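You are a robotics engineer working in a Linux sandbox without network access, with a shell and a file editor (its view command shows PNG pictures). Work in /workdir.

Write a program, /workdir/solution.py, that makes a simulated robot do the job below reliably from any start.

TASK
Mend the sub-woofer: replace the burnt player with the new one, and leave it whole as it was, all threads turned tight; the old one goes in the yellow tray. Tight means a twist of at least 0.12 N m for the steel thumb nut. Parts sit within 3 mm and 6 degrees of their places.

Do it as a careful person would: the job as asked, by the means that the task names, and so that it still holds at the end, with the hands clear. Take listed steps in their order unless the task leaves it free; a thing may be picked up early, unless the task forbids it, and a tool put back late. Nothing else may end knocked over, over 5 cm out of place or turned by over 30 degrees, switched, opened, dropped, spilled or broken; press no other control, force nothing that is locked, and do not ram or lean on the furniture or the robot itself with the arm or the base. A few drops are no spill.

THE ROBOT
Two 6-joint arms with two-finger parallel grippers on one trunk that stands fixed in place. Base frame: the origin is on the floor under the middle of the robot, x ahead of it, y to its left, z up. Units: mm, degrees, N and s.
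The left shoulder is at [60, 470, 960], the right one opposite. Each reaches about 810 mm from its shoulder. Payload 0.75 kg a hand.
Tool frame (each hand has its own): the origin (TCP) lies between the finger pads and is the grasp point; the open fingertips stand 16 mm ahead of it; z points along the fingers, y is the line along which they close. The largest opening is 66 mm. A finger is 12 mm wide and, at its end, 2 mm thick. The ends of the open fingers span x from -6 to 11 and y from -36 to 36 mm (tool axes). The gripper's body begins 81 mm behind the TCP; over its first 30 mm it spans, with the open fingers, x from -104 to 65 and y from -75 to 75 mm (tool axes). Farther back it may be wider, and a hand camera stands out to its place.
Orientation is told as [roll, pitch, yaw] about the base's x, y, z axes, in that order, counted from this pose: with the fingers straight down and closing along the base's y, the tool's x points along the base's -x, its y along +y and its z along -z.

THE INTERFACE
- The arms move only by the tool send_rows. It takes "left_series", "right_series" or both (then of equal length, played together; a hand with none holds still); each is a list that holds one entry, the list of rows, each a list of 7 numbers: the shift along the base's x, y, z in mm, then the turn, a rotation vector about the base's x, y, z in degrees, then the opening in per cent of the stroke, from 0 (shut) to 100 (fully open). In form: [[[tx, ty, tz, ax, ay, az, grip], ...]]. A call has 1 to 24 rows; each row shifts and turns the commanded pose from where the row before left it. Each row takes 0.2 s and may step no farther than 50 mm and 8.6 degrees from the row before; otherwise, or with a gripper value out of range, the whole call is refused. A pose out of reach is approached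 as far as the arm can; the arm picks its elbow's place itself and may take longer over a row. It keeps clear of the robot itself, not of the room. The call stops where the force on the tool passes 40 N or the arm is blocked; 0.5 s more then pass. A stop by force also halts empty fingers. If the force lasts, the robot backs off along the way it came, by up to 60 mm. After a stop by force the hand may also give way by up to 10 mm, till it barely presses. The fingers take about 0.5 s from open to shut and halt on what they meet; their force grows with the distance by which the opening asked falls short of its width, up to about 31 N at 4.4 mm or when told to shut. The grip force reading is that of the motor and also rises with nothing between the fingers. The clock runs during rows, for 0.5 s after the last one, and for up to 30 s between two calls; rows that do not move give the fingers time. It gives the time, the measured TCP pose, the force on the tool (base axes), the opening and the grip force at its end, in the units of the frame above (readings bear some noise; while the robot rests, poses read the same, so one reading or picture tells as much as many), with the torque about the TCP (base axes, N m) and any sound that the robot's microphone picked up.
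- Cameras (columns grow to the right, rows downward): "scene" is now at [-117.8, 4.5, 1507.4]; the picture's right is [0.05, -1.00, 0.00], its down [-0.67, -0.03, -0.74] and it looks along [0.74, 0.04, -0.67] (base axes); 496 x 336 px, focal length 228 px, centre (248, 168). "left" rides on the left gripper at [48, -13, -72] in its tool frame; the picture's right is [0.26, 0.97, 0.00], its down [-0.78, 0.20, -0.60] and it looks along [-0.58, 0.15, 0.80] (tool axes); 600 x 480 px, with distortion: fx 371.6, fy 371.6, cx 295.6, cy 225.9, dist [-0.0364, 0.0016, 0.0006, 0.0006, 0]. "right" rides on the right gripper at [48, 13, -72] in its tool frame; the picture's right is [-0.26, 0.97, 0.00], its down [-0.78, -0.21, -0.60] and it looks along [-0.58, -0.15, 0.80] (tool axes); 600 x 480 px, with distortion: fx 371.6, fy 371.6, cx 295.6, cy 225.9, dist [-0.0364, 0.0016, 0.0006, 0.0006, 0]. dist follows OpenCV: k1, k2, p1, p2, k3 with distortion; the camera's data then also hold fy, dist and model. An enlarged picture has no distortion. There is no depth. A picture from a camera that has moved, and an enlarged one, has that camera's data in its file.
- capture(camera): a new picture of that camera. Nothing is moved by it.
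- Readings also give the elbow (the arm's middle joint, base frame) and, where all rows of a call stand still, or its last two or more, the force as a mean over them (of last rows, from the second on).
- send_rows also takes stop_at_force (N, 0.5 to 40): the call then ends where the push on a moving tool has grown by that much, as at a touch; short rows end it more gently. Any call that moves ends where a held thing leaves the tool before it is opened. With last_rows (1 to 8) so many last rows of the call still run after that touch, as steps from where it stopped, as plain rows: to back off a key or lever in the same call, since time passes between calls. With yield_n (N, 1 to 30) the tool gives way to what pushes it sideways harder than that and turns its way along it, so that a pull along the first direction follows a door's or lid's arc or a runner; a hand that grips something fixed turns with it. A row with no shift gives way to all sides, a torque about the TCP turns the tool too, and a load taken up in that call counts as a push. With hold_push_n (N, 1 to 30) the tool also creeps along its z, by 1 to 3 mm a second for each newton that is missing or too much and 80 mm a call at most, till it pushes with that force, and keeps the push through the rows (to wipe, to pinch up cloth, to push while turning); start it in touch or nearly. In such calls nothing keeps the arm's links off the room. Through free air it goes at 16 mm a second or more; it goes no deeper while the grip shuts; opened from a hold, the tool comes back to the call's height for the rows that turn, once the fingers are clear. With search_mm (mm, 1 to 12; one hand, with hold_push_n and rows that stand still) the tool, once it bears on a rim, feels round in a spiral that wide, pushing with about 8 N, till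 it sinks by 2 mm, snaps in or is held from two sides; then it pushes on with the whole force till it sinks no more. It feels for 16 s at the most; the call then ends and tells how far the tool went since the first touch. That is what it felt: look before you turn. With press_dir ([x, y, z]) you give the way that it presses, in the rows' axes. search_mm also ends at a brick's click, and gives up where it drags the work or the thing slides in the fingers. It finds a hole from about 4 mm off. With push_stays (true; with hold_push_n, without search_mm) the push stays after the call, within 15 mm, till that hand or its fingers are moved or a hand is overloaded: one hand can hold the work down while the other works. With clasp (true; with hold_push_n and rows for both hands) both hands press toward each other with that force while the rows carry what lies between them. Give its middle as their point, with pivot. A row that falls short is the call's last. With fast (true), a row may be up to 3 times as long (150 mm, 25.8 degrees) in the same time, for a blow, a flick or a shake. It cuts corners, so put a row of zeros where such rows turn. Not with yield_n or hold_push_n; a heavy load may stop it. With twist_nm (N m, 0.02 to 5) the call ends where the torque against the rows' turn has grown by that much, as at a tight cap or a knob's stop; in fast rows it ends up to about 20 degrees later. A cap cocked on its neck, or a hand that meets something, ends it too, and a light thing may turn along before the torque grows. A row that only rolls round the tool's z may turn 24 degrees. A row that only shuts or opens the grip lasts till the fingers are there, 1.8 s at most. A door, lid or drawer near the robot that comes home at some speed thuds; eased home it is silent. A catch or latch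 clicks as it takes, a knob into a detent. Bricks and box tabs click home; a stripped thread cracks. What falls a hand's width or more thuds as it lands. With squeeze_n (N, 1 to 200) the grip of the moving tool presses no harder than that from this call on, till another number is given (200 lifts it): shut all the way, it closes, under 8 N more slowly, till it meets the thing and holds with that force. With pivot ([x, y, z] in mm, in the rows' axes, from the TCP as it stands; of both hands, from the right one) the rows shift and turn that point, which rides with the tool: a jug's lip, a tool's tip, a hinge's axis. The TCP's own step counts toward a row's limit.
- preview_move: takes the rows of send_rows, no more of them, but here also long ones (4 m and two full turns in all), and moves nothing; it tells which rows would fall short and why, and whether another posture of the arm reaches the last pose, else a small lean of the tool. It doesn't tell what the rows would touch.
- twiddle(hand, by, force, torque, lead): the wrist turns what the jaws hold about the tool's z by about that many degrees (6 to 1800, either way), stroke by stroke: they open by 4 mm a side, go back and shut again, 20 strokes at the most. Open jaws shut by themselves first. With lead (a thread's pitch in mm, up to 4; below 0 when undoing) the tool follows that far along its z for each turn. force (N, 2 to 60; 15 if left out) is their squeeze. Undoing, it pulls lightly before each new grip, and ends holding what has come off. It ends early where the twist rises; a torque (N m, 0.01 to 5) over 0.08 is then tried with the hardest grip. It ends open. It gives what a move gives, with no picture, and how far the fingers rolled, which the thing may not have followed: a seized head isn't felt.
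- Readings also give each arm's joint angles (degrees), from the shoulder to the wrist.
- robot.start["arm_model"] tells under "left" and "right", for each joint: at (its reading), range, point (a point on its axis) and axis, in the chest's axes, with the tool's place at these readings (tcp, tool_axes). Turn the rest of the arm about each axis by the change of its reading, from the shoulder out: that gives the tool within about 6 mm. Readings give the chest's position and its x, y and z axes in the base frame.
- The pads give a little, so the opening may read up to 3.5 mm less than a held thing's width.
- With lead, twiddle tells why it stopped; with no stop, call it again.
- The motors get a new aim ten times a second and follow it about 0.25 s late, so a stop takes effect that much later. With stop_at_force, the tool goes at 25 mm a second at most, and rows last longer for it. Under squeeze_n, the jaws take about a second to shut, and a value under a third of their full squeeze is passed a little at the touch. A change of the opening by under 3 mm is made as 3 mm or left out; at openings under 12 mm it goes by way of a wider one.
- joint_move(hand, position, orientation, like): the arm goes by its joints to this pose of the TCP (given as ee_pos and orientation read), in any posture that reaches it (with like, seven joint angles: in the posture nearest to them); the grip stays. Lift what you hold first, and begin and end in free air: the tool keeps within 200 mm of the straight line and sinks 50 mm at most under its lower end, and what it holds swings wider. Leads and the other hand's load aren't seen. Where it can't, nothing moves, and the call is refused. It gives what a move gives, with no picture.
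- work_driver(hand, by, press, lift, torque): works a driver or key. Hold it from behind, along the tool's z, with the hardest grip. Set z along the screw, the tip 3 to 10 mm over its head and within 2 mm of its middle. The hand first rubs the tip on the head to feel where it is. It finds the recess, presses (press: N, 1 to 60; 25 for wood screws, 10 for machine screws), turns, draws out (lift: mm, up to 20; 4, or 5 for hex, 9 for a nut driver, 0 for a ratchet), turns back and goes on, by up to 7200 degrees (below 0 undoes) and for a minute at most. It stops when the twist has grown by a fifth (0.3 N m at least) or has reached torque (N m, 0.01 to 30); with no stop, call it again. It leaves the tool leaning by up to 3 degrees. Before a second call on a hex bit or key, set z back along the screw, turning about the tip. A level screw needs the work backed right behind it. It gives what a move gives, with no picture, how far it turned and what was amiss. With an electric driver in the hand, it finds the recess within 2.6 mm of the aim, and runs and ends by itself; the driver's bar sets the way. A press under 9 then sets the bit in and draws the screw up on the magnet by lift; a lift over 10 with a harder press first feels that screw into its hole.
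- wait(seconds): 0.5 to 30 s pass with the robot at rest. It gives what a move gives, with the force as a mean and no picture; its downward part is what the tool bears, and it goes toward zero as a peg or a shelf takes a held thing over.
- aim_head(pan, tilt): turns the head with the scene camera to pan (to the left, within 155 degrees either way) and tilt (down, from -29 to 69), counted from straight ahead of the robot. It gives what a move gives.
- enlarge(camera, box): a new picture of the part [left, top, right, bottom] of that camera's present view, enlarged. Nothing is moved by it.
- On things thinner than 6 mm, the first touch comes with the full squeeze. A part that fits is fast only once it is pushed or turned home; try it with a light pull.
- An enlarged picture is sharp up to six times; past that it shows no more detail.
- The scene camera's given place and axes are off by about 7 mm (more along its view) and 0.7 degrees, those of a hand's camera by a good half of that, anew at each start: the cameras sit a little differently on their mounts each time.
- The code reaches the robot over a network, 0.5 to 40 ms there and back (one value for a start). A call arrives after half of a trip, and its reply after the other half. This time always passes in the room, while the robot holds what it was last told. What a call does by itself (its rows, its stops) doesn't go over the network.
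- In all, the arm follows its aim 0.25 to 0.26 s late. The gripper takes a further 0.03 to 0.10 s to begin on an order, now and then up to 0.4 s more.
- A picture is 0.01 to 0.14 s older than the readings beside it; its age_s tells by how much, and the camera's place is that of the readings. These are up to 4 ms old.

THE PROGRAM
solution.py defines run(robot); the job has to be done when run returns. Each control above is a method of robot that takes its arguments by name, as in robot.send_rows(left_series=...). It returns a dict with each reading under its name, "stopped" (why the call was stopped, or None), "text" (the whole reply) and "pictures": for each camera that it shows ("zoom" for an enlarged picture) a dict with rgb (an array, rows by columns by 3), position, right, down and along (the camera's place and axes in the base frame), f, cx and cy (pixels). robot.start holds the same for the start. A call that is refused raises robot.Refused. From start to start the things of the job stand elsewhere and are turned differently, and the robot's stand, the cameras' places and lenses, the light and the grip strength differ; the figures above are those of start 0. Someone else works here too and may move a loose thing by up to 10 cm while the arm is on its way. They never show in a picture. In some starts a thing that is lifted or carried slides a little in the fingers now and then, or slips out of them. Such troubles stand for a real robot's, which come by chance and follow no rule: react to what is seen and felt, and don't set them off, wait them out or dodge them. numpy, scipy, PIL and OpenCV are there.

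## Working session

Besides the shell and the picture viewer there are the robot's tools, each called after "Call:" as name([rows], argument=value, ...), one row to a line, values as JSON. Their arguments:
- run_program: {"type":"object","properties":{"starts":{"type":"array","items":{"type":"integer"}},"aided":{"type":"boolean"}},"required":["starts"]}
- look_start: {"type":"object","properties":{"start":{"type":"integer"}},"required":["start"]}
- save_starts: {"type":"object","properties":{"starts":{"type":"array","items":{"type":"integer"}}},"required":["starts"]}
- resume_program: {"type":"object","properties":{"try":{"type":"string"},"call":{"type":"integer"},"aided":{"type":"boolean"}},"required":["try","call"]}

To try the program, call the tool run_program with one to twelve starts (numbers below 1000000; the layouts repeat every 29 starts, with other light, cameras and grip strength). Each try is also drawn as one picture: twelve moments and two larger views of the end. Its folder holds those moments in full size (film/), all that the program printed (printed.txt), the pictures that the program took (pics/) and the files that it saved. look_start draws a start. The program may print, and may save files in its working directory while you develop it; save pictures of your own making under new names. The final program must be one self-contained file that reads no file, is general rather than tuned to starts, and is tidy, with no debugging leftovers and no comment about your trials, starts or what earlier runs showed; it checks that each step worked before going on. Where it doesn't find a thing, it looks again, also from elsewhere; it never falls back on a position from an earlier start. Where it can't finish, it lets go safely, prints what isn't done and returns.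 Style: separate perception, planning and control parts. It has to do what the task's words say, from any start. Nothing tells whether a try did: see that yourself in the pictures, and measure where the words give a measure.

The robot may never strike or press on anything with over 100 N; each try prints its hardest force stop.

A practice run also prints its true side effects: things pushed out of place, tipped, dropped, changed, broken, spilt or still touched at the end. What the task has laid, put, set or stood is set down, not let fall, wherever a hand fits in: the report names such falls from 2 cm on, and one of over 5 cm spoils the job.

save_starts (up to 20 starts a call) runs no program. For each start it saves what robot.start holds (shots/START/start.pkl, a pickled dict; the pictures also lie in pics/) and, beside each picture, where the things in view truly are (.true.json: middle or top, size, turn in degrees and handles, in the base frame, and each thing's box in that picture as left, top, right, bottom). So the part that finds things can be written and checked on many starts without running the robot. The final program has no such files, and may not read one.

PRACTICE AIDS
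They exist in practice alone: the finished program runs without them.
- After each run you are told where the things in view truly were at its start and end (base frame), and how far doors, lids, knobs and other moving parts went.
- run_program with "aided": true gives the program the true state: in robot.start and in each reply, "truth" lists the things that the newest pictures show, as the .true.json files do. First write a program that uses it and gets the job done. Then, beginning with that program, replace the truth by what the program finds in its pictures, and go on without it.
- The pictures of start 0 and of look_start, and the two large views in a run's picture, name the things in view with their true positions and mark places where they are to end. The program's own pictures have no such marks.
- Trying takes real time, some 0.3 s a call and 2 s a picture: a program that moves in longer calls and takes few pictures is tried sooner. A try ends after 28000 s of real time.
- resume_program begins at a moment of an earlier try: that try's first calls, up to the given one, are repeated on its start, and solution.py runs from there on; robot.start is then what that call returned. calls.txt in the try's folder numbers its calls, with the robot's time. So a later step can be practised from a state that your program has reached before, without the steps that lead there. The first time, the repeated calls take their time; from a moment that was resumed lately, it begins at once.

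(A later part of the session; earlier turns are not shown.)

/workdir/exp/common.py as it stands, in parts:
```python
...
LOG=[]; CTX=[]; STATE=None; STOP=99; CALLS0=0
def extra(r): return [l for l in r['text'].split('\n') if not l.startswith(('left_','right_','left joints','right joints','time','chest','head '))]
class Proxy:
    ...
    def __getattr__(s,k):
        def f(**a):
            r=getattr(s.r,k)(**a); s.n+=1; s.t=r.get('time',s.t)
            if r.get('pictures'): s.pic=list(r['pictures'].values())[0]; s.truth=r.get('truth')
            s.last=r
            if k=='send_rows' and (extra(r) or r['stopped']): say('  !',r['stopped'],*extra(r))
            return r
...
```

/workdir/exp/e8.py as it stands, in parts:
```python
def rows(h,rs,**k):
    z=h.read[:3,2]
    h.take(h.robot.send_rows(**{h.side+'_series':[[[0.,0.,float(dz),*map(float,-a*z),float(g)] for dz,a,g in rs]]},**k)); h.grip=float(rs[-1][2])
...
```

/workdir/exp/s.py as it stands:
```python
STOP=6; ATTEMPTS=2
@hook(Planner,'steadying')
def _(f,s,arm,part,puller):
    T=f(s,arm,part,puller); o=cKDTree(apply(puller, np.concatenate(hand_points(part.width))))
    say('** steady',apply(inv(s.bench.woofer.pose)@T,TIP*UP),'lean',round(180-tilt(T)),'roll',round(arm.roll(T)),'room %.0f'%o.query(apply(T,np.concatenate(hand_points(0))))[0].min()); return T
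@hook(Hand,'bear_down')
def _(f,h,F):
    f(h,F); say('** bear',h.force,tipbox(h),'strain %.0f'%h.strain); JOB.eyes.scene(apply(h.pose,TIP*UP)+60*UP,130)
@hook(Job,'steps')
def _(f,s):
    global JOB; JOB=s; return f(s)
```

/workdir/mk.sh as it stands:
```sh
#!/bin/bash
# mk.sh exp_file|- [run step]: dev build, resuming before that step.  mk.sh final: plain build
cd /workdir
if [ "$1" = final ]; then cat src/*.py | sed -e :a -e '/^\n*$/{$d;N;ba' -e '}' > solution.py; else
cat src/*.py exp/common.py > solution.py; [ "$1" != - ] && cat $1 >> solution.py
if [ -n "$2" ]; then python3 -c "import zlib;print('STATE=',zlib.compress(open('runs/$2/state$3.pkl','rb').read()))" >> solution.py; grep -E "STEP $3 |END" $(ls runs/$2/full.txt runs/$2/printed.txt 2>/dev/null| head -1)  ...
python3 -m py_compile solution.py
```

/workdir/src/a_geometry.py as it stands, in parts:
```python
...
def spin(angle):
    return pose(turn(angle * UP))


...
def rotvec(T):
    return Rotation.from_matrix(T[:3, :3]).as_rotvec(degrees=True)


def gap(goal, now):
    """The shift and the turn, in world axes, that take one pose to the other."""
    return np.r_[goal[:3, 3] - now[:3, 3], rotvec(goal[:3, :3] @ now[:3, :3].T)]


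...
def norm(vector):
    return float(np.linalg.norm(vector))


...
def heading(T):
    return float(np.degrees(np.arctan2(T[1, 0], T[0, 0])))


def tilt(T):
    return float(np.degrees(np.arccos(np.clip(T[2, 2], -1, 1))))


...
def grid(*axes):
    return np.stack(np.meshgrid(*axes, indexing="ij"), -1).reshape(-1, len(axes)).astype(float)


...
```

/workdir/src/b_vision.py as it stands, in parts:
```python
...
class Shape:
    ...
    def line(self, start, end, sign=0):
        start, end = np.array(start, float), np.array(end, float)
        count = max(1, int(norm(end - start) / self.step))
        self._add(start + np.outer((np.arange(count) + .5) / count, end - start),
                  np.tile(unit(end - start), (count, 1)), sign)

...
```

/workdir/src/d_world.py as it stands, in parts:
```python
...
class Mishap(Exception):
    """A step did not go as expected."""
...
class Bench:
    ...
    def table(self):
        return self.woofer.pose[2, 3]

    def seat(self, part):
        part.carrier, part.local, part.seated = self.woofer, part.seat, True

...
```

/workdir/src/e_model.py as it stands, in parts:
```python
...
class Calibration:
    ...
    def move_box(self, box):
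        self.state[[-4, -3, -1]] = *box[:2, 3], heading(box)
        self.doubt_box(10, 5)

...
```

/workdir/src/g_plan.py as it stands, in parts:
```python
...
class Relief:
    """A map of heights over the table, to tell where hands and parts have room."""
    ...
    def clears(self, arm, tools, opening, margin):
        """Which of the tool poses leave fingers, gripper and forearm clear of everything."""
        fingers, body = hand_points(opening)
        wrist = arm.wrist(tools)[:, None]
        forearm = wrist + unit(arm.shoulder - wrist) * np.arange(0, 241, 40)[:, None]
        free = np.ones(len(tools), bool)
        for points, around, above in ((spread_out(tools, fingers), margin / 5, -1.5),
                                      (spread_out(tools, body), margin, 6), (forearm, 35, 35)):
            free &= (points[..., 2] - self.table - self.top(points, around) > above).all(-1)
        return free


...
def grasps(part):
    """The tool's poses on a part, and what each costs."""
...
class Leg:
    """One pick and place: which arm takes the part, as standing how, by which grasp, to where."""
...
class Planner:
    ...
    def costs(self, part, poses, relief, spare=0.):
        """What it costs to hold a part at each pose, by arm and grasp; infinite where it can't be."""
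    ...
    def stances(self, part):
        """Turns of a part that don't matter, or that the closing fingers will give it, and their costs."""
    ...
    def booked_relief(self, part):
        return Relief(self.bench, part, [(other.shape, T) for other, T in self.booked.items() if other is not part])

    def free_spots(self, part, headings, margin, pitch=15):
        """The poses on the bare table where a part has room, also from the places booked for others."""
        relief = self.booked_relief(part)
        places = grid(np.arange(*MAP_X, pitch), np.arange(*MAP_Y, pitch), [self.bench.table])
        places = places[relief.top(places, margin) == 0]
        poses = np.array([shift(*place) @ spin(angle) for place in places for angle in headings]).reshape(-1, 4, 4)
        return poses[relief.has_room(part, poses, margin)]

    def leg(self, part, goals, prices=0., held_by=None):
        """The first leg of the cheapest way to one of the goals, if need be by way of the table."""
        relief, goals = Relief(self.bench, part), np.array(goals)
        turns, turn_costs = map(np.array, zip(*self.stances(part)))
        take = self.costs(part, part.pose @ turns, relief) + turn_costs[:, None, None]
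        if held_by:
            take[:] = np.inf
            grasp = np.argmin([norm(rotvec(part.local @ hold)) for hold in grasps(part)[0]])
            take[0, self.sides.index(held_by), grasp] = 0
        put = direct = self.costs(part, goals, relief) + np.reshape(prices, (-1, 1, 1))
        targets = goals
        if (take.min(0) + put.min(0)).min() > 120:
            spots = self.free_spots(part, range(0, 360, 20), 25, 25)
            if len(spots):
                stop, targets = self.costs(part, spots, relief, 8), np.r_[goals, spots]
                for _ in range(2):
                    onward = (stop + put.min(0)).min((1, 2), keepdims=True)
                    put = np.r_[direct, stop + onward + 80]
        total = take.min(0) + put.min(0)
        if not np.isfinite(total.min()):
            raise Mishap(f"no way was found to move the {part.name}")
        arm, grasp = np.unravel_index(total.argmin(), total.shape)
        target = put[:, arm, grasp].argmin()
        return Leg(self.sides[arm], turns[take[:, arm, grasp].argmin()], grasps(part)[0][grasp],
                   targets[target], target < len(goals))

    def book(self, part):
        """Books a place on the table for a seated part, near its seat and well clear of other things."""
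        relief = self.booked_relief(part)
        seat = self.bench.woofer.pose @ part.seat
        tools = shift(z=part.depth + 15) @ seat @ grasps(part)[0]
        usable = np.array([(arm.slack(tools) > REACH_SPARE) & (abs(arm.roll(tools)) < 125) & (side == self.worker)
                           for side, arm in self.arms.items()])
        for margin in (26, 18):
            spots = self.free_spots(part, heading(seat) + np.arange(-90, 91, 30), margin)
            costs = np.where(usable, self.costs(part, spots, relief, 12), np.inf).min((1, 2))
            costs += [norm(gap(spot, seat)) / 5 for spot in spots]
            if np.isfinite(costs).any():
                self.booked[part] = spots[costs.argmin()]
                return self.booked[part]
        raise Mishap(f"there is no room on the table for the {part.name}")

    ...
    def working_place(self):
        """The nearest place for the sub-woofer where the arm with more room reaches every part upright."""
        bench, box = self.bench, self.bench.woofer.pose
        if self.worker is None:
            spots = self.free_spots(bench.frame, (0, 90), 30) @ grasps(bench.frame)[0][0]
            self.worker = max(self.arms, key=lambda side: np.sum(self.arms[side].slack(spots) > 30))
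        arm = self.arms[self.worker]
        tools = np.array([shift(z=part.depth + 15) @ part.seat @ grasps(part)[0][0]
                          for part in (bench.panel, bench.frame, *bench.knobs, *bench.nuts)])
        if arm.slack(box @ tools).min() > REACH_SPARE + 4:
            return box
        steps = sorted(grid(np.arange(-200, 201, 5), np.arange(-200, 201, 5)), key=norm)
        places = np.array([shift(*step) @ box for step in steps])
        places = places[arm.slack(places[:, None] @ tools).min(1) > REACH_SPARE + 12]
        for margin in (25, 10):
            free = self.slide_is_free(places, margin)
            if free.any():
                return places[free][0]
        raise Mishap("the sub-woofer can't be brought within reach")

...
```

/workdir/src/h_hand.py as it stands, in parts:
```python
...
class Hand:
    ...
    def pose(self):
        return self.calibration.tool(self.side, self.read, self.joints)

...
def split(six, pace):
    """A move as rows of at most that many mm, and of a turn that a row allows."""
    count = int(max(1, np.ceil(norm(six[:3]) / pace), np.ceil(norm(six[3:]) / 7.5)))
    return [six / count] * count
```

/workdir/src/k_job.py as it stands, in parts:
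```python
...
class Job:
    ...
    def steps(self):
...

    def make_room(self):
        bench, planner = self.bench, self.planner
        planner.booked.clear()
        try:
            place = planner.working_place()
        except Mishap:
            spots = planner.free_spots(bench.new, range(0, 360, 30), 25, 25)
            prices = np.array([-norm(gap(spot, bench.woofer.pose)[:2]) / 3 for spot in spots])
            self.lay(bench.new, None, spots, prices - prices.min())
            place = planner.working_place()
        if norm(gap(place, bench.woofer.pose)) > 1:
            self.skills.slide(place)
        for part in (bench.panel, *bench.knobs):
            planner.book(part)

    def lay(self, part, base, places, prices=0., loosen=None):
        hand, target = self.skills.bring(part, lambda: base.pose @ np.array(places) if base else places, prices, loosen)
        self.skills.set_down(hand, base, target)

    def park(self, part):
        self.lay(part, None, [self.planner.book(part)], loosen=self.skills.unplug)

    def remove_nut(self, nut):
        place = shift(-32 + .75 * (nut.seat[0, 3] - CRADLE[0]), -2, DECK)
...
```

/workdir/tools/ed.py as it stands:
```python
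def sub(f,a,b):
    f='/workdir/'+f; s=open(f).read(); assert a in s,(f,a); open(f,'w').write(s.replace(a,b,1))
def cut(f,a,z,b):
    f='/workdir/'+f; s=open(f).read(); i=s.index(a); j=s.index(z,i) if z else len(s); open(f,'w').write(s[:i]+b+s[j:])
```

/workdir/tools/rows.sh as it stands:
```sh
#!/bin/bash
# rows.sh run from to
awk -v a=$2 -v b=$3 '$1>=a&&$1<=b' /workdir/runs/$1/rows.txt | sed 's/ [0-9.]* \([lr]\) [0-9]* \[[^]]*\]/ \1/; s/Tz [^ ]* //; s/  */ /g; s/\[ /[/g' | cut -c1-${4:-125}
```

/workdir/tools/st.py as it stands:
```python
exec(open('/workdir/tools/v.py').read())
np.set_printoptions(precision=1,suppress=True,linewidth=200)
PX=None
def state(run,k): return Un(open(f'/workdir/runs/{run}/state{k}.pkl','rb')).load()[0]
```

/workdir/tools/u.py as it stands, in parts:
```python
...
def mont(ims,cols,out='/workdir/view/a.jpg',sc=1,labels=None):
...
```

```bash
cd /workdir && python3 - <<'E'
exec(open('tools/ed.py').read())
sub('src/g_plan.py','margin / 5, -1.5)','margin / 5, -4)')
cut('src/k_job.py','    def make_room(self','    def lay(self','''    def make_room(self):
        bench, planner = self.bench, self.planner
        place = self.unhindered(planner.working_place)
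        if norm(gap(place, bench.woofer.pose)) > 1:
            self.skills.slide(place)
        self.unhindered(lambda: [planner.book(part) for part in (bench.panel, *bench.knobs)])

    def unhindered(self, plan):
        """Books places by a plan. If only the new player stands in its way, that is moved aside."""
        new = self.bench.new
        self.planner.booked.clear()
        with suppress(Mishap):
            return plan()
        place, new.local = new.local, None
        try:
            result = plan()
        finally:
            new.local = place
        spots = self.planner.free_spots(new, range(0, 360, 30), 20, 20)
        self.lay(new, None, spots, [max(350 - norm(gap(spot, self.bench.woofer.pose)[:2]), 0) / 3 for spot in spots])
        return result

''')
sub('src/g_plan.py','''                return places[free][0]
''','''                self.booked[bench.woofer] = places[free][0]
                return places[free][0]
''')
cut('src/g_plan.py','    def leg(self','    def book(self','''    def leg(self, part, goals, prices=0., held_by=None):
        """The first leg of the cheapest way to one of the goals, if need be by way of the table."""
        relief, goals = Relief(self.bench, part), np.reshape(goals, (-1, 4, 4))
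        turns, turn_costs = map(np.array, zip(*self.stances(part)))
        take, direct = (np.minimum(self.costs(part, poses, relief), self.costs(part, poses, relief, -6) + 60)
                        + np.reshape(extra, (-1, 1, 1)) for poses, extra in ((part.pose @ turns, turn_costs), (goals, prices)))
        if held_by:
            take[:] = np.inf
            grasp = np.argmin([norm(rotvec(part.local @ hold)) for hold in grasps(part)[0]])
            take[0, self.sides.index(held_by), grasp] = 0
        put, targets = direct, goals
        if len(goals) and (take.min(0) + put.min(0)).min() > 120:
            spots = self.free_spots(part, range(0, 360, 20), 25, 25)
            if len(spots):
                stop, targets = self.costs(part, spots, relief, 8), np.r_[goals, spots]
                for _ in range(2):
                    onward = (stop + put.min(0)).min((1, 2), keepdims=True)
                    put = np.r_[direct, stop + onward + 80]
        total = take.min(0) + put.min(0, initial=np.inf)
        if not np.isfinite(total.min()):
            raise Mishap(f"no way was found to move the {part.name}")
        arm, grasp = np.unravel_index(total.argmin(), total.shape)
        target = put[:, arm, grasp].argmin()
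        return Leg(self.sides[arm], turns[take[:, arm, grasp].argmin()], grasps(part)[0][grasp],
                   targets[target], target < len(goals))

''')
E
cat > tools/dry.py <<'E'
exec(open('/workdir/tools/st.py').read())
ims=[]
for run in sys.argv[1:]:
    job=state(run,1); b=job.bench; P=job.planner; out=[run]
    def lay(part,base,places,prices=0.,loosen=None):
        for k in range(4):
            g=P.leg(part,base.pose@np.array(places) if base else places,prices); part.place(g.target,b.woofer if base is b.woofer and g.last else None)
            if len(part.leans)>1 or not g.last or g.side!=P.worker: out.append('%s:%s%d/%d%s'%(part.name[:5],g.side[0],180-tilt(g.grasp),norm(rotvec(g.stance)),'' if g.last else '>'))
            if g.last: return
        raise Mishap('relay')
    def slide(goal): s,h=P.slide(goal); out.append('slide %s %s%d'%(gap(goal,b.woofer.pose)[:2].round(),s[0],180-tilt(h))); job.eyes.calibration.move_box(goal)
    job.lay=lay; job.skills.slide=slide; H=None
    try:
        for n,f,a in job.steps()[1:10]: f(*a)
        H=Relief(b).heights
        for p in (b.new,b.frame,*b.nuts,b.panel,*b.knobs): lay(p,b.woofer,[p.seat@spin(a) for a in range(0,360,p.period or 180)]); b.seat(p)
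        if norm(gap(job.home,b.woofer.pose))>12: slide(job.home)
    except Mishap as m: out.append('FAIL %s'%m)
    print(P.worker[0],*out); H=P.booked_relief(None).heights if H is None else H
    ims.append(np.swapaxes(np.clip(np.sqrt(H)*20,0,255).astype(np.uint8),0,1)[::-1,::-1][:,:520])
mont(ims,4,sc=.6,labels=sys.argv[1:])
E
python3 tools/dry.py 035_start{1,3,5,10,11,12,14,17}
```

```text
l 035_start1 slide [-80. 110.] r19 FAIL there is no room on the table for the knob 3
l 035_start3 burnt:l0/0 new p:r10/16> new p:l30/0
l 035_start5 slide [-60.  30.] l14 burnt:r10/0 new p:r10/0> new p:r10/0 slide [ 60. -30.] l14
l 035_start10 slide [-45.  40.] l14 burnt:r19/0 new p:r50/0 slide [ 45. -40.] l14
l 035_start11 slide [-50.  15.] l10 burnt:l10/0 new p:l10/0 slide [ 50. -15.] l10
l 035_start12 slide [-30.  10.] l5 new p:l10/0 burnt:r0/0 new p:l0/0 slide [ 30. -10.] l5
l 035_start14 slide [-60.  40.] l19 burnt:l0/0 new p:l30/0 slide [ 60. -40.] l19
l 035_start17 burnt:l10/0 new p:l30/0
```

View /workdir/view/a.jpg

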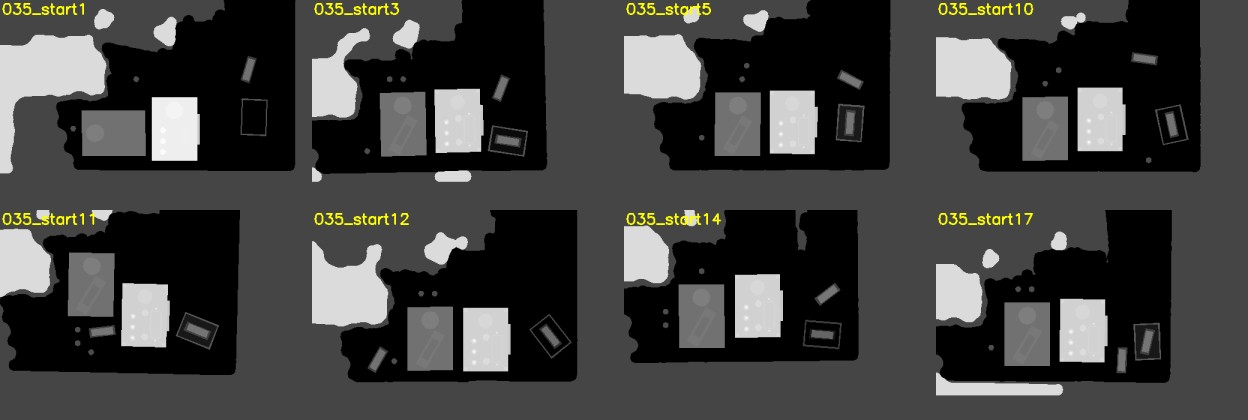

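```bash
cd /workdir && python3 - <<'E'
exec(open('tools/ed.py').read())
sub('src/g_plan.py','''        for margin in (26, 18):
            spots = self.free_spots(part, heading(seat) + np.arange(-90, 91, 30), margin)
            costs = np.where(usable, self.costs(part, spots, relief, 12), np.inf).min((1, 2))
''','''        for margin, spare, pitch in ((26, 12, 15), (18, 12, 15), (13, 2, 10)):
            spots = self.free_spots(part, heading(seat) + np.arange(-90, 91, 30), margin, pitch)
            costs = np.where(usable, self.costs(part, spots, relief, spare), np.inf).min((1, 2))
''')
E
python3 tools/dry.py 035_start1; sed -i '1s/.*/ATTEMPTS=4/' exp/s.py; ./mk.sh exp/s.py
```

```text
l 035_start1 slide [-80. 110.] r19 burnt:r0/0 new p:r0/0 slide [  80. -110.] r19
```

Call:
run_program(starts=[3,5,10,11,12,14,17], aided=true)

```text
start 3: the program ran to its end; ended at 1627 s after 943 calls; force stops 0; side effects: none; picture: runs/038_start3/film.png
truly, at the start (base frame, mm): new player middle [504.0, 4.0, 756.0], turned -113.0 degrees; clamp frame middle [365.0, 112.0, 861.0], turned -90.0 degrees; sub-woofer face panel middle [395.0, 150.0, 870.0], turned -90.0 degrees; black control knob middle [319.0, 188.0, 890.0], turned -90.0 degrees; black control knob middle [355.0, 188.0, 890.0], turned -90.0 degrees; black control knob middle [391.0, 188.0, 890.0], turned -90.0 degrees; burnt player middle [365.0, 112.0, 866.0], turned -90.0 degrees; yellow tray top [325.0, -16.0, 744.0], turned -100.0 degrees; small sub-woofer middle [395.0, 150.0, 817.0], turned -90.0 degrees; yellow tray middle [325.0, -16.0, 751.0], turned -100.0 degrees; rear right speaker middle [475.0, 525.0, 792.0], turned -90.0 degrees; sub-woofer leaflet middle [702.0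, 342.0, 873.0], turned -89.0 degrees; front right speaker middle [475.0, 620.0, 792.0], turned -90.0 degrees
truly, at the end (base frame, mm): new player middle [368.0, 105.0, 866.0], turned -89.0 degrees; sub-woofer face panel middle [398.0, 143.0, 870.0], turned -89.0 degrees; black control knob middle [305.0, 454.0, 747.0], turned -91.0 degrees; burnt player middle [324.0, -20.0, 760.0], turned 169.0 degrees; yellow tray top [325.0, -16.0, 744.0], turned -100.0 degrees; rear right speaker middle [475.0, 525.0, 792.0], turned -90.0 degrees; yellow audio lead middle [282.0, 703.0, 742.0]; front right speaker middle [475.0, 620.0, 792.0], turned -90.0 degrees; red audio lead middle [355.0, 715.0, 743.0]; small sub-woofer middle [398.0, 143.0, 817.0], turned -89.0 degrees; test player middle [475.0, 733.0, 777.0], turned -90.0 degrees; yellow jack plug middle [264.0, 814.0, 746.0], turned -178.0 degrees; yellow jack plug middle [300.0, 814.0, 746.0], turned -1.0 degrees; red jack plug middle [337.0, 814.0, 746.0], turned -179.0 degrees; red jack plug middle [373.0, 814.0, 746.0], turned -1.0 degrees
100 s3 ** steady [-90.8   5.1 147.4] lean 62 roll 24 room 42
116 s3 ** bear [-3.8 -8.2 30.1] [-90.7   6.6 147.4] strain -60
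782 s13   ** twists 39 0.21 0.20 0.17 0.19 0.12 0.07 0.19
867 s14   ** twists 35 0.18 0.08 0.19 0.13 0.08 0.22 0.24
926 s16   ** MISHAP the knob 1 is not where it was expected ['mate', 'bring', 'locate']
935 s16   ** MISHAP the knob 1 is not where it was expected ['mate', 'bring', 'locate']
939 s16   ** MISHAP the knob 1 is not where it was expected ['mate', 'bring', 'locate']
943 s16   ** MISHAP the knob 1 is not where it was expected ['mate', 'bring', 'locate']
<run_path>.Lost: the knob 1 is not where it was expected

start 5: the program ran to its end; ended at 2097 s after 1245 calls; force stops 0; side effects: none; picture: runs/038_start5/film.png
truly, at the start (base frame, mm): new player middle [528.0, -114.0, 756.0], turned 152.0 degrees; clamp frame middle [415.0, 12.0, 861.0], turned -90.0 degrees; sub-woofer face panel middle [445.0, 50.0, 870.0], turned -90.0 degrees; black control knob middle [369.0, 88.0, 890.0], turned -90.0 degrees; black control knob middle [405.0, 88.0, 890.0], turned -90.0 degrees; black control knob middle [441.0, 88.0, 890.0], turned -90.0 degrees; burnt player middle [415.0, 12.0, 866.0], turned -90.0 degrees; yellow tray top [383.0, -112.0, 744.0], turned -4.0 degrees; small sub-woofer middle [445.0, 50.0, 817.0], turned -90.0 degrees; yellow tray middle [383.0, -112.0, 751.0], turned -4.0 degrees
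truly, at the end (base frame, mm): new player middle [409.0, 15.0, 866.0], turned -95.0 degrees; clamp frame middle [409.0, 16.0, 861.0], turned -95.0 degrees; sub-woofer face panel middle [443.0, 50.0, 870.0], turned -95.0 degrees; black control knob middle [371.0, 95.0, 890.0], turned -96.0 degrees; black control knob middle [443.0, 88.0, 890.0], turned -96.0 degrees; burnt player middle [383.0, -113.0, 760.0], turned 86.0 degrees; yellow tray top [383.0, -112.0, 744.0], turned -4.0 degrees; yellow audio lead middle [333.0, 602.0, 742.0]; rear right speaker middle [525.0, 425.0, 792.0], turned -90.0 degrees; front right speaker middle [525.0, 520.0, 792.0], turned -90.0 degrees; red audio lead middle [405.0, 615.0, 743.0]
225 s5 ** steady [ -7.4 -32.6 148.1] lean 56 roll 24 room 42
242 s5 ** bear [-1.1 -1.9 28.1] [ -7.  -31.5 146.9] strain -50
915 s13   ** twists 71 0.06 0.17 0.06 0.17 0.19 0.09 0.16
1009 s14   ** twists 39 0.20 0.23 0.17 0.20 0.12 0.06 0.25
1016 s15   ** MISHAP the face panel is not where it was expected ['bring', 'grasp', 'confirm']
1240 s19   ** MISHAP stopped in row 3 (left hand): the arm was blocked; the commanded pose is now the measured one ['slide_back', 'slide', 'send']
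1245 sx END

start 10: the program ran to its end; ended at 1385 s after 743 calls; force stops 0; side effects: none; picture: runs/038_start10/film.png
truly, at the start (base frame, mm): new player middle [605.0, -58.0, 756.0], turned -8.0 degrees; sub-woofer face panel middle [445.0, 50.0, 870.0], turned -90.0 degrees; black control knob middle [369.0, 88.0, 890.0], turned -90.0 degrees; black control knob middle [405.0, 88.0, 890.0], turned -90.0 degrees; black control knob middle [441.0, 88.0, 890.0], turned -90.0 degrees; burnt player middle [415.0, 12.0, 866.0], turned -90.0 degrees; yellow tray top [382.0, -148.0, 744.0], turned 13.0 degrees; small sub-woofer middle [445.0, 50.0, 817.0], turned -90.0 degrees; yellow tray middle [382.0, -148.0, 751.0], turned 13.0 degrees; rear right speaker middle [525.0, 425.0, 792.0], turned -90.0 degrees
truly, at the end (base frame, mm): new player middle [379.0, 37.0, 866.0], turned -91.0 degrees; clamp frame middle [379.0, 37.0, 861.0], turned -91.0 degrees; steel thumb nut middle [326.0, 38.0, 870.0], turned -155.0 degrees; steel thumb nut middle [432.0, 37.0, 875.0], turned 42.0 degrees; sub-woofer face panel middle [371.0, 275.0, 760.0], turned -88.0 degrees; black control knob middle [522.0, 273.0, 747.0], turned -119.0 degrees; black control knob middle [568.0, 227.0, 747.0], turned -89.0 degrees; black control knob middle [570.0, 271.0, 747.0], turned -119.0 degrees; burnt player middle [382.0, -149.0, 760.0], turned 103.0 degrees; yellow tray top [382.0, -148.0, 744.0], turned 13.0 degrees; small sub-woofer middle [409.0, 75.0, 817.0], turned -91.0 degrees; yellow tray middle [382.0, -148.0, 751.0], turned 13.0 degrees; sub-woofer leaflet middle [755.0, 212.0, 873.0], turned -93.0 degrees; rear right speaker middle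 [525.0, 425.0, 792.0], turned -90.0 degrees
205 s5 ** steady [ -7.2 -32.6 148.1] lean 56 roll 24 room 39
221 s5 ** bear [-3.8 -6.  28.7] [ -5.3 -30.7 147.6] strain -54
473 s9   ** MISHAP the burnt player is not where it was expected ['lay', 'bring', 'grasp']
504 s9   ** MISHAP the place for the burnt player is not free ['discard', 'lay', 'set_down']
699 s13   ** MISHAP the thumb nut 2 is not where it was expected ['screw_on', 'start_nut', 'spin_nut']
718 s13   ** MISHAP the thumb nut 2 does not come off ['mate', 'bring', 'lift']
740 s13   ** MISHAP stopped in row 2 (left hand): the held thing left the tool; the commanded pose is now the measured one ['pull', 'inch', 'send']
743 s13   ** MISHAP a move fell short ['rise', 'follow', 'send']
<run_path>.Mishap: a move fell short

start 11: the program ran to its end; ended at 1291 s after 703 calls; force stops 1, the hardest at 40 N; side effects: sub nut is still touched; picture: runs/038_start11/film.png
truly, at the start (base frame, mm): new player middle [390.0, 305.0, 756.0], turned 7.0 degrees; sub-woofer face panel middle [495.0, 150.0, 870.0], turned -90.0 degrees; black control knob middle [419.0, 188.0, 890.0], turned -90.0 degrees; black control knob middle [455.0, 188.0, 890.0], turned -90.0 degrees; black control knob middle [491.0, 188.0, 890.0], turned -90.0 degrees; burnt player middle [465.0, 112.0, 866.0], turned -90.0 degrees; yellow tray top [397.0, -15.0, 744.0], turned -111.0 degrees; yellow tray middle [397.0, -15.0, 751.0], turned -111.0 degrees; small sub-woofer middle [495.0, 150.0, 817.0], turned -90.0 degrees
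truly, at the end (base frame, mm): new player middle [415.0, 122.0, 866.0], turned -92.0 degrees; clamp frame middle [414.0, 122.0, 861.0], turned -92.0 degrees; steel thumb nut middle [361.0, 124.0, 870.0], turned -164.0 degrees; steel thumb nut middle [467.0, 120.0, 874.0], turned -77.0 degrees; sub-woofer face panel middle [530.0, 341.0, 760.0], turned -87.0 degrees; black control knob middle [320.0, 338.0, 747.0], turned -117.0 degrees; black control knob middle [381.0, 383.0, 747.0], turned -87.0 degrees; black control knob middle [335.0, 382.0, 747.0], turned -87.0 degrees; burnt player middle [398.0, -18.0, 760.0], turned 159.0 degrees; yellow tray top [397.0, -15.0, 744.0], turned -111.0 degrees; small sub-woofer middle [446.0, 159.0, 817.0], turned -92.0 degrees; yellow tray middle [397.0, -15.0, 751.0], turned -111.0 degrees; sub-woofer leaflet middle [814.0, 341.0, 873.0], turned -86.0 degrees; rear right speaker middle [575.0, 525.0, 792.0], turned -90.0 degrees
195 s5 ** steady [ -7.  -32.6 148.1] lean 56 roll 24 room 40
212 s5 ** bear [-1.1 -4.2 26.3] [ -5.3 -33.2 146.3] strain -69
645 s13   ** MISHAP stopped in row 13 (left hand): the force on the tool passed its limit at 40 N (the readings are from after the stop); the commanded pose is now the measured one ['spin_nut', 'stroke', 'send']
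663 s13   ** MISHAP the thumb nut 2 is not where it was expected ['attempt', 'screw_on', 'spin_nut']
685 s13   ** MISHAP the thumb nut 2 does not come off ['mate', 'bring', 'lift']
703 s13   ** MISHAP the thumb nut 2 does not come off ['mate', 'bring', 'lift']
<run_path>.Mishap: the thumb nut 2 does not come off

start 12: the program ran to its end; ended at 1006 s after 559 calls; force stops 0; side effects: sub dead is still touched; picture: runs/038_start12/film.png
truly, at the start (base frame, mm): new player middle [308.0, 212.0, 756.0], turned 142.0 degrees; clamp frame middle [365.0, 12.0, 861.0], turned -90.0 degrees; sub-woofer face panel middle [395.0, 50.0, 870.0], turned -90.0 degrees; black control knob middle [319.0, 88.0, 890.0], turned -90.0 degrees; black control knob middle [355.0, 88.0, 890.0], turned -90.0 degrees; black control knob middle [391.0, 88.0, 890.0], turned -90.0 degrees; burnt player middle [365.0, 12.0, 866.0], turned -90.0 degrees; yellow tray top [373.0, -155.0, 744.0], turned -142.0 degrees; yellow tray middle [373.0, -155.0, 751.0], turned -142.0 degrees; small sub-woofer middle [395.0, 50.0, 817.0], turned -90.0 degrees
truly, at the end (base frame, mm): new player middle [299.0, 459.0, 756.0], turned 90.0 degrees; clamp frame middle [332.0, 226.0, 774.0], turned -116.0 degrees; steel thumb nut middle [303.0, 45.0, 856.0], turned 65.0 degrees; steel thumb nut middle [383.0, 47.0, 856.0], turned -128.0 degrees; sub-woofer face panel middle [368.0, 229.0, 760.0], turned -86.0 degrees; black control knob middle [520.0, 228.0, 747.0], turned -147.0 degrees; black control knob middle [519.0, 273.0, 747.0], turned -59.0 degrees; burnt player middle [397.0, -146.0, 760.0], turned -51.0 degrees; yellow tray top [380.0, -149.0, 744.0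], turned -141.0 degrees; yellow tray middle [380.0, -149.0, 751.0], turned -141.0 degrees; small sub-woofer middle [375.0, 50.0, 817.0], turned -89.0 degrees; rear right speaker middle [475.0, 425.0, 792.0], turned -90.0 degrees; front right speaker middle [475.0, 520.0, 792.0], turned -90.0 degrees; yellow audio lead middle [283.0, 602.0, 742.0]; red audio lead middle [355.0, 615.0, 743.0]; test player middle [475.0, 633.0, 777.0], turned -90.0 degrees
99 s1   ** MISHAP there is no room on the table for the face panel ['make_room', 'unhindered', 'book']
245 s5 ** steady [ -7.  -32.6 148.1] lean 56 roll 24 room 41
261 s5 ** bear [-1.2 -2.1 27.7] [ -5.6 -30.6 148.1] strain -47
511 s9   ** MISHAP the yellow tray is not where it was expected ['set_down', 'offer', 'confirm']
543 s9   ** MISHAP the yellow tray is not where it was expected ['set_down', 'offer', 'confirm']
554 s9   ** MISHAP something is in the way of the right hand ['set_down', 'offer', 'settle']
559 s9   ** MISHAP something is in the way of the right hand ['set_down', 'offer', 'settle']
<run_path>.Mishap: something is in the way of the right hand

start 14: the program ran to its end; ended at 1046 s after 622 calls; force stops 2, the hardest at 40 N; side effects: sub cabinet was pushed out of place; sub dead is still touched; picture: runs/038_start14/film.png
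truly, at the start (base frame, mm): new player middle [524.0, -43.0, 756.0], turned -144.0 degrees; sub-woofer face panel middle [545.0, 150.0, 870.0], turned -90.0 degrees; black control knob middle [469.0, 188.0, 890.0], turned -90.0 degrees; black control knob middle [505.0, 188.0, 890.0], turned -90.0 degrees; black control knob middle [541.0, 188.0, 890.0], turned -90.0 degrees; burnt player middle [515.0, 112.0, 866.0], turned -90.0 degrees; yellow tray top [382.0, -22.0, 744.0], turned 85.0 degrees; yellow tray middle [382.0, -22.0, 751.0], turned 85.0 degrees; small sub-woofer middle [545.0, 150.0, 817.0], turned -90.0 degrees
truly, at the end (base frame, mm): new player middle [524.0, -43.0, 756.0], turned -144.0 degrees; sub-woofer face panel middle [485.0, 361.0, 760.0], turned -87.0 degrees; black control knob middle [619.0, 360.0, 747.0], turned -117.0 degrees; black control knob middle [473.0, 482.0, 747.0], turned -120.0 degrees; burnt player middle [383.0, -67.0, 778.0], turned 175.0 degrees; yellow tray top [382.0, -22.0, 746.0], turned 85.0 degrees; yellow tray middle [382.0, -23.0, 753.0], turned 85.0 degrees; small sub-woofer middle [410.0, 191.0, 817.0], turned -103.0 degrees
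118 s3 ** steady [-89.9  20.1 147.4] lean 62 roll 24 room 41
134 s3 ** bear [-2.1 -9.7 26.1] [-88.9  19.2 147.1] strain -73
199 s4 ** steady [-57.9  -1.5 144. ] lean 62 roll 70 room 51
217 s4 ** bear [-2.2 -8.3 29.4] [-57.5  -2.4 142.5] strain -81
286 s5   ** MISHAP stopped in row 2 (left hand): the force on the tool passed its limit at 40 N (the readings are from after the stop); the commanded pose is now the measured one ['pull', 'inch', 'send']
310 s5   ** MISHAP stopped in row 2 (left hand): the force on the tool passed its limit at 40 N (the readings are from after the stop); the commanded pose is now the measured one ['pull', 'inch', 'send']
581 s9   ** MISHAP something is in the way of the left hand ['set_down', 'offer', 'settle']
585 s9   ** MISHAP the yellow tray is not where it was expected ['set_down', 'offer', 'confirm']
617 s9   ** MISHAP something is in the way of the left hand ['set_down', 'offer', 'settle']
622 s9   ** MISHAP something is in the way of the left hand ['set_down', 'offer', 'settle']
<run_path>.Mishap: something is in the way of the left hand

start 17: the program ran to its end; ended at 1674 s after 998 calls; force stops 0; side effects: none; picture: runs/038_start17/film.png
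truly, at the start (base frame, mm): new player middle [301.0, 18.0, 756.0], turned -92.0 degrees; clamp frame middle [365.0, 112.0, 861.0], turned -90.0 degrees; sub-woofer face panel middle [395.0, 150.0, 870.0], turned -90.0 degrees; black control knob middle [319.0, 188.0, 890.0], turned -90.0 degrees; black control knob middle [355.0, 188.0, 890.0], turned -90.0 degrees; black control knob middle [391.0, 188.0, 890.0], turned -90.0 degrees; burnt player middle [365.0, 112.0, 866.0], turned -90.0 degrees; yellow tray top [361.0, -67.0, 744.0], turned 3.0 degrees; yellow tray middle [361.0, -67.0, 751.0], turned 3.0 degrees; small sub-woofer middle [395.0, 150.0, 817.0], turned -90.0 degrees
truly, at the end (base frame, mm): new player middle [368.0, 106.0, 866.0], turned -89.0 degrees; clamp frame middle [367.0, 107.0, 861.0], turned -89.0 degrees; steel thumb nut middle [421.0, 107.0, 870.0], turned -169.0 degrees; sub-woofer face panel middle [398.0, 144.0, 870.0], turned -89.0 degrees; black control knob middle [321.0, 181.0, 890.0], turned -89.0 degrees; black control knob middle [357.0, 181.0, 890.0], turned -89.0 degrees; black control knob middle [393.0, 182.0, 890.0], turned -90.0 degrees; burnt player middle [367.0, -70.0, 760.0], turned -102.0 degrees; yellow tray top [361.0, -67.0, 744.0], turned 3.0 degrees; rear right speaker middle [475.0, 525.0, 792.0], turned -90.0 degrees; front right speaker middle [475.0, 620.0, 792.0], turned -90.0 degrees; small sub-woofer middle [398.0, 144.0, 817.0], turned -89.0 degrees; yellow audio lead middle [283.0, 702.0, 742.0]
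176 s5 ** steady [ -7.7 -32.6 148.1] lean 56 roll 24 room 40
194 s5 ** bear [-0.1 -2.9 27.3] [ -6.4 -32.3 147. ] strain -62
441 s10   ** MISHAP something is in the way of the left hand ['bring', 'grasp', 'settle']
754 s13   ** twists 49 0.24 0.21 0.12 0.15 0.06 0.18 0.27
833 s14   ** twists 32 0.03 0.06 0.11 0.17 0.18 0.21 0.24
998 sx END
```

```bash
cd /workdir; awk '$1>=622&&$1<=665' runs/038_start11/full.txt | cut -c1-130; tools/rows.sh 038_start11 628 646 140; awk '$1>=675&&$1<=700' runs/038_start10/full.txt | cut -c1-130; tools/rows.sh 038_start10 680 699 140
```

```text
 626 1152   pull (5, 16, 3.5) True Fmin -4.8 w 19.8
 629 1158   load m0.58 n92 [-0.1  0.1  0.2 -0.1  0.1 -0. ] w 19.8
 639 1170   sink left -1.1 xy [-0.3 -0.2] F [ 7.2 -5.5  8.1]
 644 1186   sight m0.71 n376 [ 1.2 -2.9 -0.1 -0.4]
 645 1190   ! stopped in row 13 (left hand): the force on the tool passed its limit at 40 N (the readings are from after the stop)
 645 1190   ** MISHAP stopped in row 13 (left hand): the force on the tool passed its limit at 40 N (the readings are from after t
 646 1191   ! None stops so far: 1, the hardest at 40 N
 647 1192   ! None stops so far: 1, the hardest at 40 N
 648 1194   ! None stops so far: 1, the hardest at 40 N
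 649 1198   ! None stops so far: 1, the hardest at 40 N
 651 1200   ! None stops so far: 1, the hardest at 40 N
 652 1201   ! None stops so far: 1, the hardest at 40 N
 653 1202   ! None stops so far: 1, the hardest at 40 N
 654 1207   ! None stops so far: 1, the hardest at 40 N
 655 1212   ! None stops so far: 1, the hardest at 40 N
 656 1216   ! None stops so far: 1, the hardest at 40 N
 657 1216   sight m0.66 n350 [-2.8 -0.1 -0.  -0.9]
 658 1222   ! None stops so far: 1, the hardest at 40 N
 659 1226   ! None stops so far: 1, the hardest at 40 N
 660 1230   ! None stops so far: 1, the hardest at 40 N
 661 1230   sight m0.65 n334 [-4.7  1.9 -0.  -2. ]
 662 1236   ! None stops so far: 1, the hardest at 40 N
 663 1241   ! None stops so far: 1, the hardest at 40 N
 663 1241   ** MISHAP the thumb nut 2 is not where it was expected ['attempt', 'screw_on', 'spin_nut']
 664 1242   ! None stops so far: 1, the hardest at 40 N
 665 1243   ! None stops so far: 1, the hardest at 40 N
628 l tip [28.7 -36.9 159.6] F [1. -0.5 2.6] w 19.8 lag [-0.5 1.3 0.8 0. 0.2 0. ]
631 l tip [23.5 -38.2 140.3] F [4.8 -3.6 2. ] w 19.8 lag [0.5 -0.3 5.4 -0.3 -0.4 -0.1]
632 l tip [23.8 -38.1 141.7] F [8. -5.9 1.6] w 19.8 lag [0.2 -0.5 4.1 -0.2 -0.2 -0.1]
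633 l tip [24.3 -38.9 147. ] F [7.4 -5.7 1.9] w 19.8 lag [-0.4 0.3 -1.2 0.1 0.1 -0. ]
634 l tip [23.3 -38.3 141.9] F [8.3 -6. 1.6] w 19.8 lag [0.8 -0.4 1.1 -0.1 -0.1 0. ]
635 l tip [23.9 -38.8 141.2] F [3. -2.8 0.5] w 19.8 lag [0.7 -0.3 -2.1 0. 0.1 -0. ]
636 l tip [24.1 -39.4 138. ] F [5.3 -3.8 2.2] w 19.8 lag [0.5 0.4 -2.9 0.2 0.4 -0. ]
637 l tip [24.2 -39.6 137.2] F [2.9 -2.8 2. ] w 19.8 lag [0.4 0.5 -4.6 0.2 0.5 -0.1]
638 l tip [24.1 -38.8 134.7] F [5.8 -4.8 3. ] w 19.8 lag [-0.6 0.8 -4.6 0.6 0.8 -0.1]
639 l tip [24.2 -38.5 133.9] F [7.2 -5.5 8.1] w 19.8 lag [-0.6 0.5 -6.3 0.7 0.9 -0.1]
640 l tip [24.1 -38.6 133.9] F [1.1 -0.6 -5. ] w 19.8 lag [1.7 -1.4 7.6 -0.5 -0.6 -0.1]
641 l tip [24.2 -39.7 134.1] F [12.6 -9.4 0. ] w 19.5 lag [1.8 -0.4 7.5 -0.4 -0.4 -0.1]
642 l tip [25.2 -41.2 138.5] F [6.3 -4.3 1.4] w 19.2 lag [1.4 0.3 3.1 -0.2 0. -0.3]
643 l tip [24.6 -41.5 136.9] F [9.1 -7.3 1.1] w 19.8 lag [1.6 0.6 2.4 -0. 0.1 -0.4]
645 l tip [26. -37. 141.3] F [2.8 -2.5 0.4] w 15.0 lag [0. 0. 0. 0. 0. 0.] stops so far: 1, the hardest at 40 N stopped in row 13 (left hand
646 l tip [26.1 -37.4 142.3] F [-4.6 2.2 -3.1] w 0.0 lag [1.4 -1.1 6.6 -0.4 -0.9 0. ] stops so far: 1, the hardest at 40 N
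 677 1278   pull (5, 16, 3.5) True Fmin -3.9 w 19.4
 681 1286   load m0.64 n88 [-0.1  0.1  0.3 -0.   0.1  0. ] w 19.4
 689 1301   settle 7 [0.8 0.1 3.9] [ 0.2 -0.  -0.2] slack 29
 693 1304   sink left -1.8 xy [0.2 0.2] F [ 11.1 -11.2   7. ]
 699 1325   ** MISHAP the thumb nut 2 is not where it was expected ['screw_on', 'start_nut', 'spin_nut']
680 l tip [25. -40.1 162. ] F [1.8 -2.1 3.3] w 19.4 lag [-0.7 0.9 1.8 -0. 0.4 0.2]
683 l tip [22.6 -36.5 138.9] F [7.5 -8.1 5. ] w 19.4 lag [2. -2.2 6.2 -0.6 -0.6 0.1]
684 l tip [26. -39.5 142.6] F [7.6 -8.9 1.2] w 19.4 lag [-1.4 0.7 2.5 0.1 -0.1 -0.2]
685 l tip [24. -39.7 146.7] F [6.9 -8.3 1.6] w 19.4 lag [0.7 0.7 -1.7 0. 0.1 0.1]
686 l tip [23.7 -37.7 142.6] F [8.6 -9.9 1.4] w 19.4 lag [0.6 -1.3 2.9 -0.2 -0.2 -0. ]
687 l tip [25.1 -39.7 151.3] F [4.7 -5.3 2.3] w 19.4 lag [-0.7 0.8 -6.3 0.4 0.4 0. ]
688 l tip [26. -39.6 146.7] F [4.2 -4.4 2.3] w 19.4 lag [-1.3 0.5 -1.6 0.1 0.1 -0.1]
689 l tip [23.9 -38.9 141.2] F [6.5 -7.6 1.2] w 19.4 lag [0.6 -0. 4.4 -0.3 -0.3 0.1]
690 l tip [24.4 -39. 139.2] F [2. -2.7 1.4] w 19.4 lag [-0. 0.2 -2.1 0. 0.1 -0. ]
691 l tip [24.6 -39.1 136.2] F [6.3 -6.5 3. ] w 19.4 lag [-0. 0.4 -1.6 0.2 0.3 0. ]
692 l tip [24.4 -38.8 133.4] F [6.2 -6.6 2. ] w 19.4 lag [0.2 0.1 -1.3 0.2 0.3 0. ]
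693 l tip [24.4 -39. 132.5] F [11.1 -11.2 7. ] w 19.4 lag [0.2 0.2 -2.9 0.4 0.4 -0.1]
694 l tip [24.5 -38.9 132.5] F [10.1 -11.1 1.5] w 19.4 lag [1.6 -1.8 8. -0.8 -0.6 -0.1]
695 l tip [25. -40.1 132.8] F [1.5 -1.3 -0.7] w 19.7 lag [1.9 -1.3 8.5 -0.8 -0.1 -0.6]
696 l tip [23.2 -39.5 131.8] F [2.7 -2.7 -0.3] w 19.4 lag [3.1 -1.8 10.1 -0.9 -0.3 -0.4]
697 l tip [24.4 -41. 138.1] F [1.5 -1.9 0.6] w 19.7 lag [2.6 -0.7 4.8 -0.4 -0.1 -0.6]
699 l tip [24.5 -39.7 142.8] F [-4.6 4. 0.3] w 0.0 lag [2.4 -0. -2.2 0.1 0.2 -0.2]
```

```bash
cd /workdir && sed -i "s/if k=='send_rows' and (extra(r) or r\['stopped'\])/if k=='send_rows' and extra(r)/; s/'time','chest','head '))/'time','chest','head ','stops so far'))/" exp/common.py && cat > tools/strokes.py <<'E'
import re,sys,numpy as np,matplotlib; matplotlib.use('Agg'); import matplotlib.pyplot as plt
runs=sys.argv[1:]; fig,ax=plt.subplots(len(runs),2,figsize=(14,1.5*len(runs)),squeeze=False)
for r,a in zip(runs,ax):
    D=[]
    for l in open(f'/workdir/runs/{r}/rows.txt'):
        v=[float(x) for x in re.findall(r'-?\d+\.?\d*',l.split('lag')[0])]
        if v[2]==16 and 120<v[11]<150: D.append(v)
    D=np.array(D); x=D[:,9]-np.where(D[:,9]>0,23,-83)
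    a[0].plot(D[:,11],'.-'); a[0].plot(D[:,14]+120,'r'); a[0].plot(np.where(D[:,9]>0,142,141),'k'); a[0].set_ylim(114,144); a[0].grid(); a[0].set_ylabel(r[4:])
    a[1].plot(x,'b'); a[1].plot(D[:,10]+38,'g'); a[1].plot(D[:,16]-19.4,'k.'); a[1].set_ylim(-5,5); a[1].grid()
plt.tight_layout(); plt.savefig('/workdir/view/a.jpg',dpi=90)
E
python3 tools/strokes.py 038_start{3,5,10,11,12,14,17}
```

```text
Traceback (most recent call last):
  File "/workdir/tools/strokes.py", line 1, in <module>
    import re,sys,numpy as np,matplotlib; matplotlib.use('Agg'); import matplotlib.pyplot as plt
    ^^^^^^^^^^^^^^^^^^^^^^^^^^^^^^^^^^^^
ModuleNotFoundError: No module named 'matplotlib'
```

View /workdir/view/a.jpg

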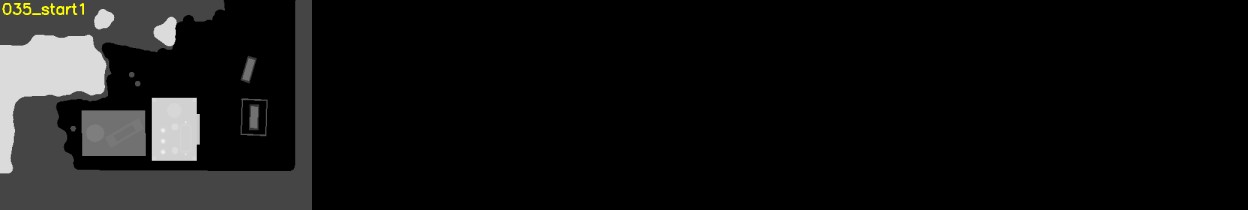

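```bash
cd /workdir && cat > tools/strokes.py <<'E'
import re,sys,numpy as np,cv2
rows=[]
def panel(series,lo,hi,step,label):
    im=np.full((140,620,3),255,np.uint8); Y=lambda v:int(139-(v-lo)/(hi-lo)*139)
    for g in range(lo,hi,step): cv2.line(im,(0,Y(g)),(620,Y(g)),(215,215,215)); cv2.putText(im,str(g),(0,Y(g)),0,.35,(0,0,0))
    for s,c in series: cv2.polylines(im,[np.array([(25+4*k,Y(v)) for k,v in enumerate(s)])],False,c,1,cv2.LINE_AA)
    cv2.putText(im,label,(540,14),0,.45,(0,0,0)); im[-1]=0; return im
for r in sys.argv[1:]:
    D=[]
    for l in open(f'/workdir/runs/{r}/rows.txt'):
        v=[float(x) for x in re.findall(r'-?\d+\.?\d*',l.split('lag')[0])]
        if v[2]==16 and 120<v[11]<150 and abs(v[10]+38)<9: D.append(v)
    D=np.array(D); x=D[:,9]-np.where(D[:,9]>0,23,-83)
    rows.append(np.hstack([panel([(D[:,11],(255,0,0)),(D[:,14]+120,(0,0,255)),(np.where(D[:,9]>0,144,143),(0,0,0))],115,146,5,r[4:]),panel([(x,(255,0,0)),(D[:,10]+38,(0,150,0)),(D[:,16]-19.4,(0,0,0))],-6,6,2,'')]))
cv2.imwrite('/workdir/view/a.jpg',np.vstack(rows))
E
python3 tools/strokes.py 038_start{3,5,10,11,12,14,17}
```

```text
(no output)
```

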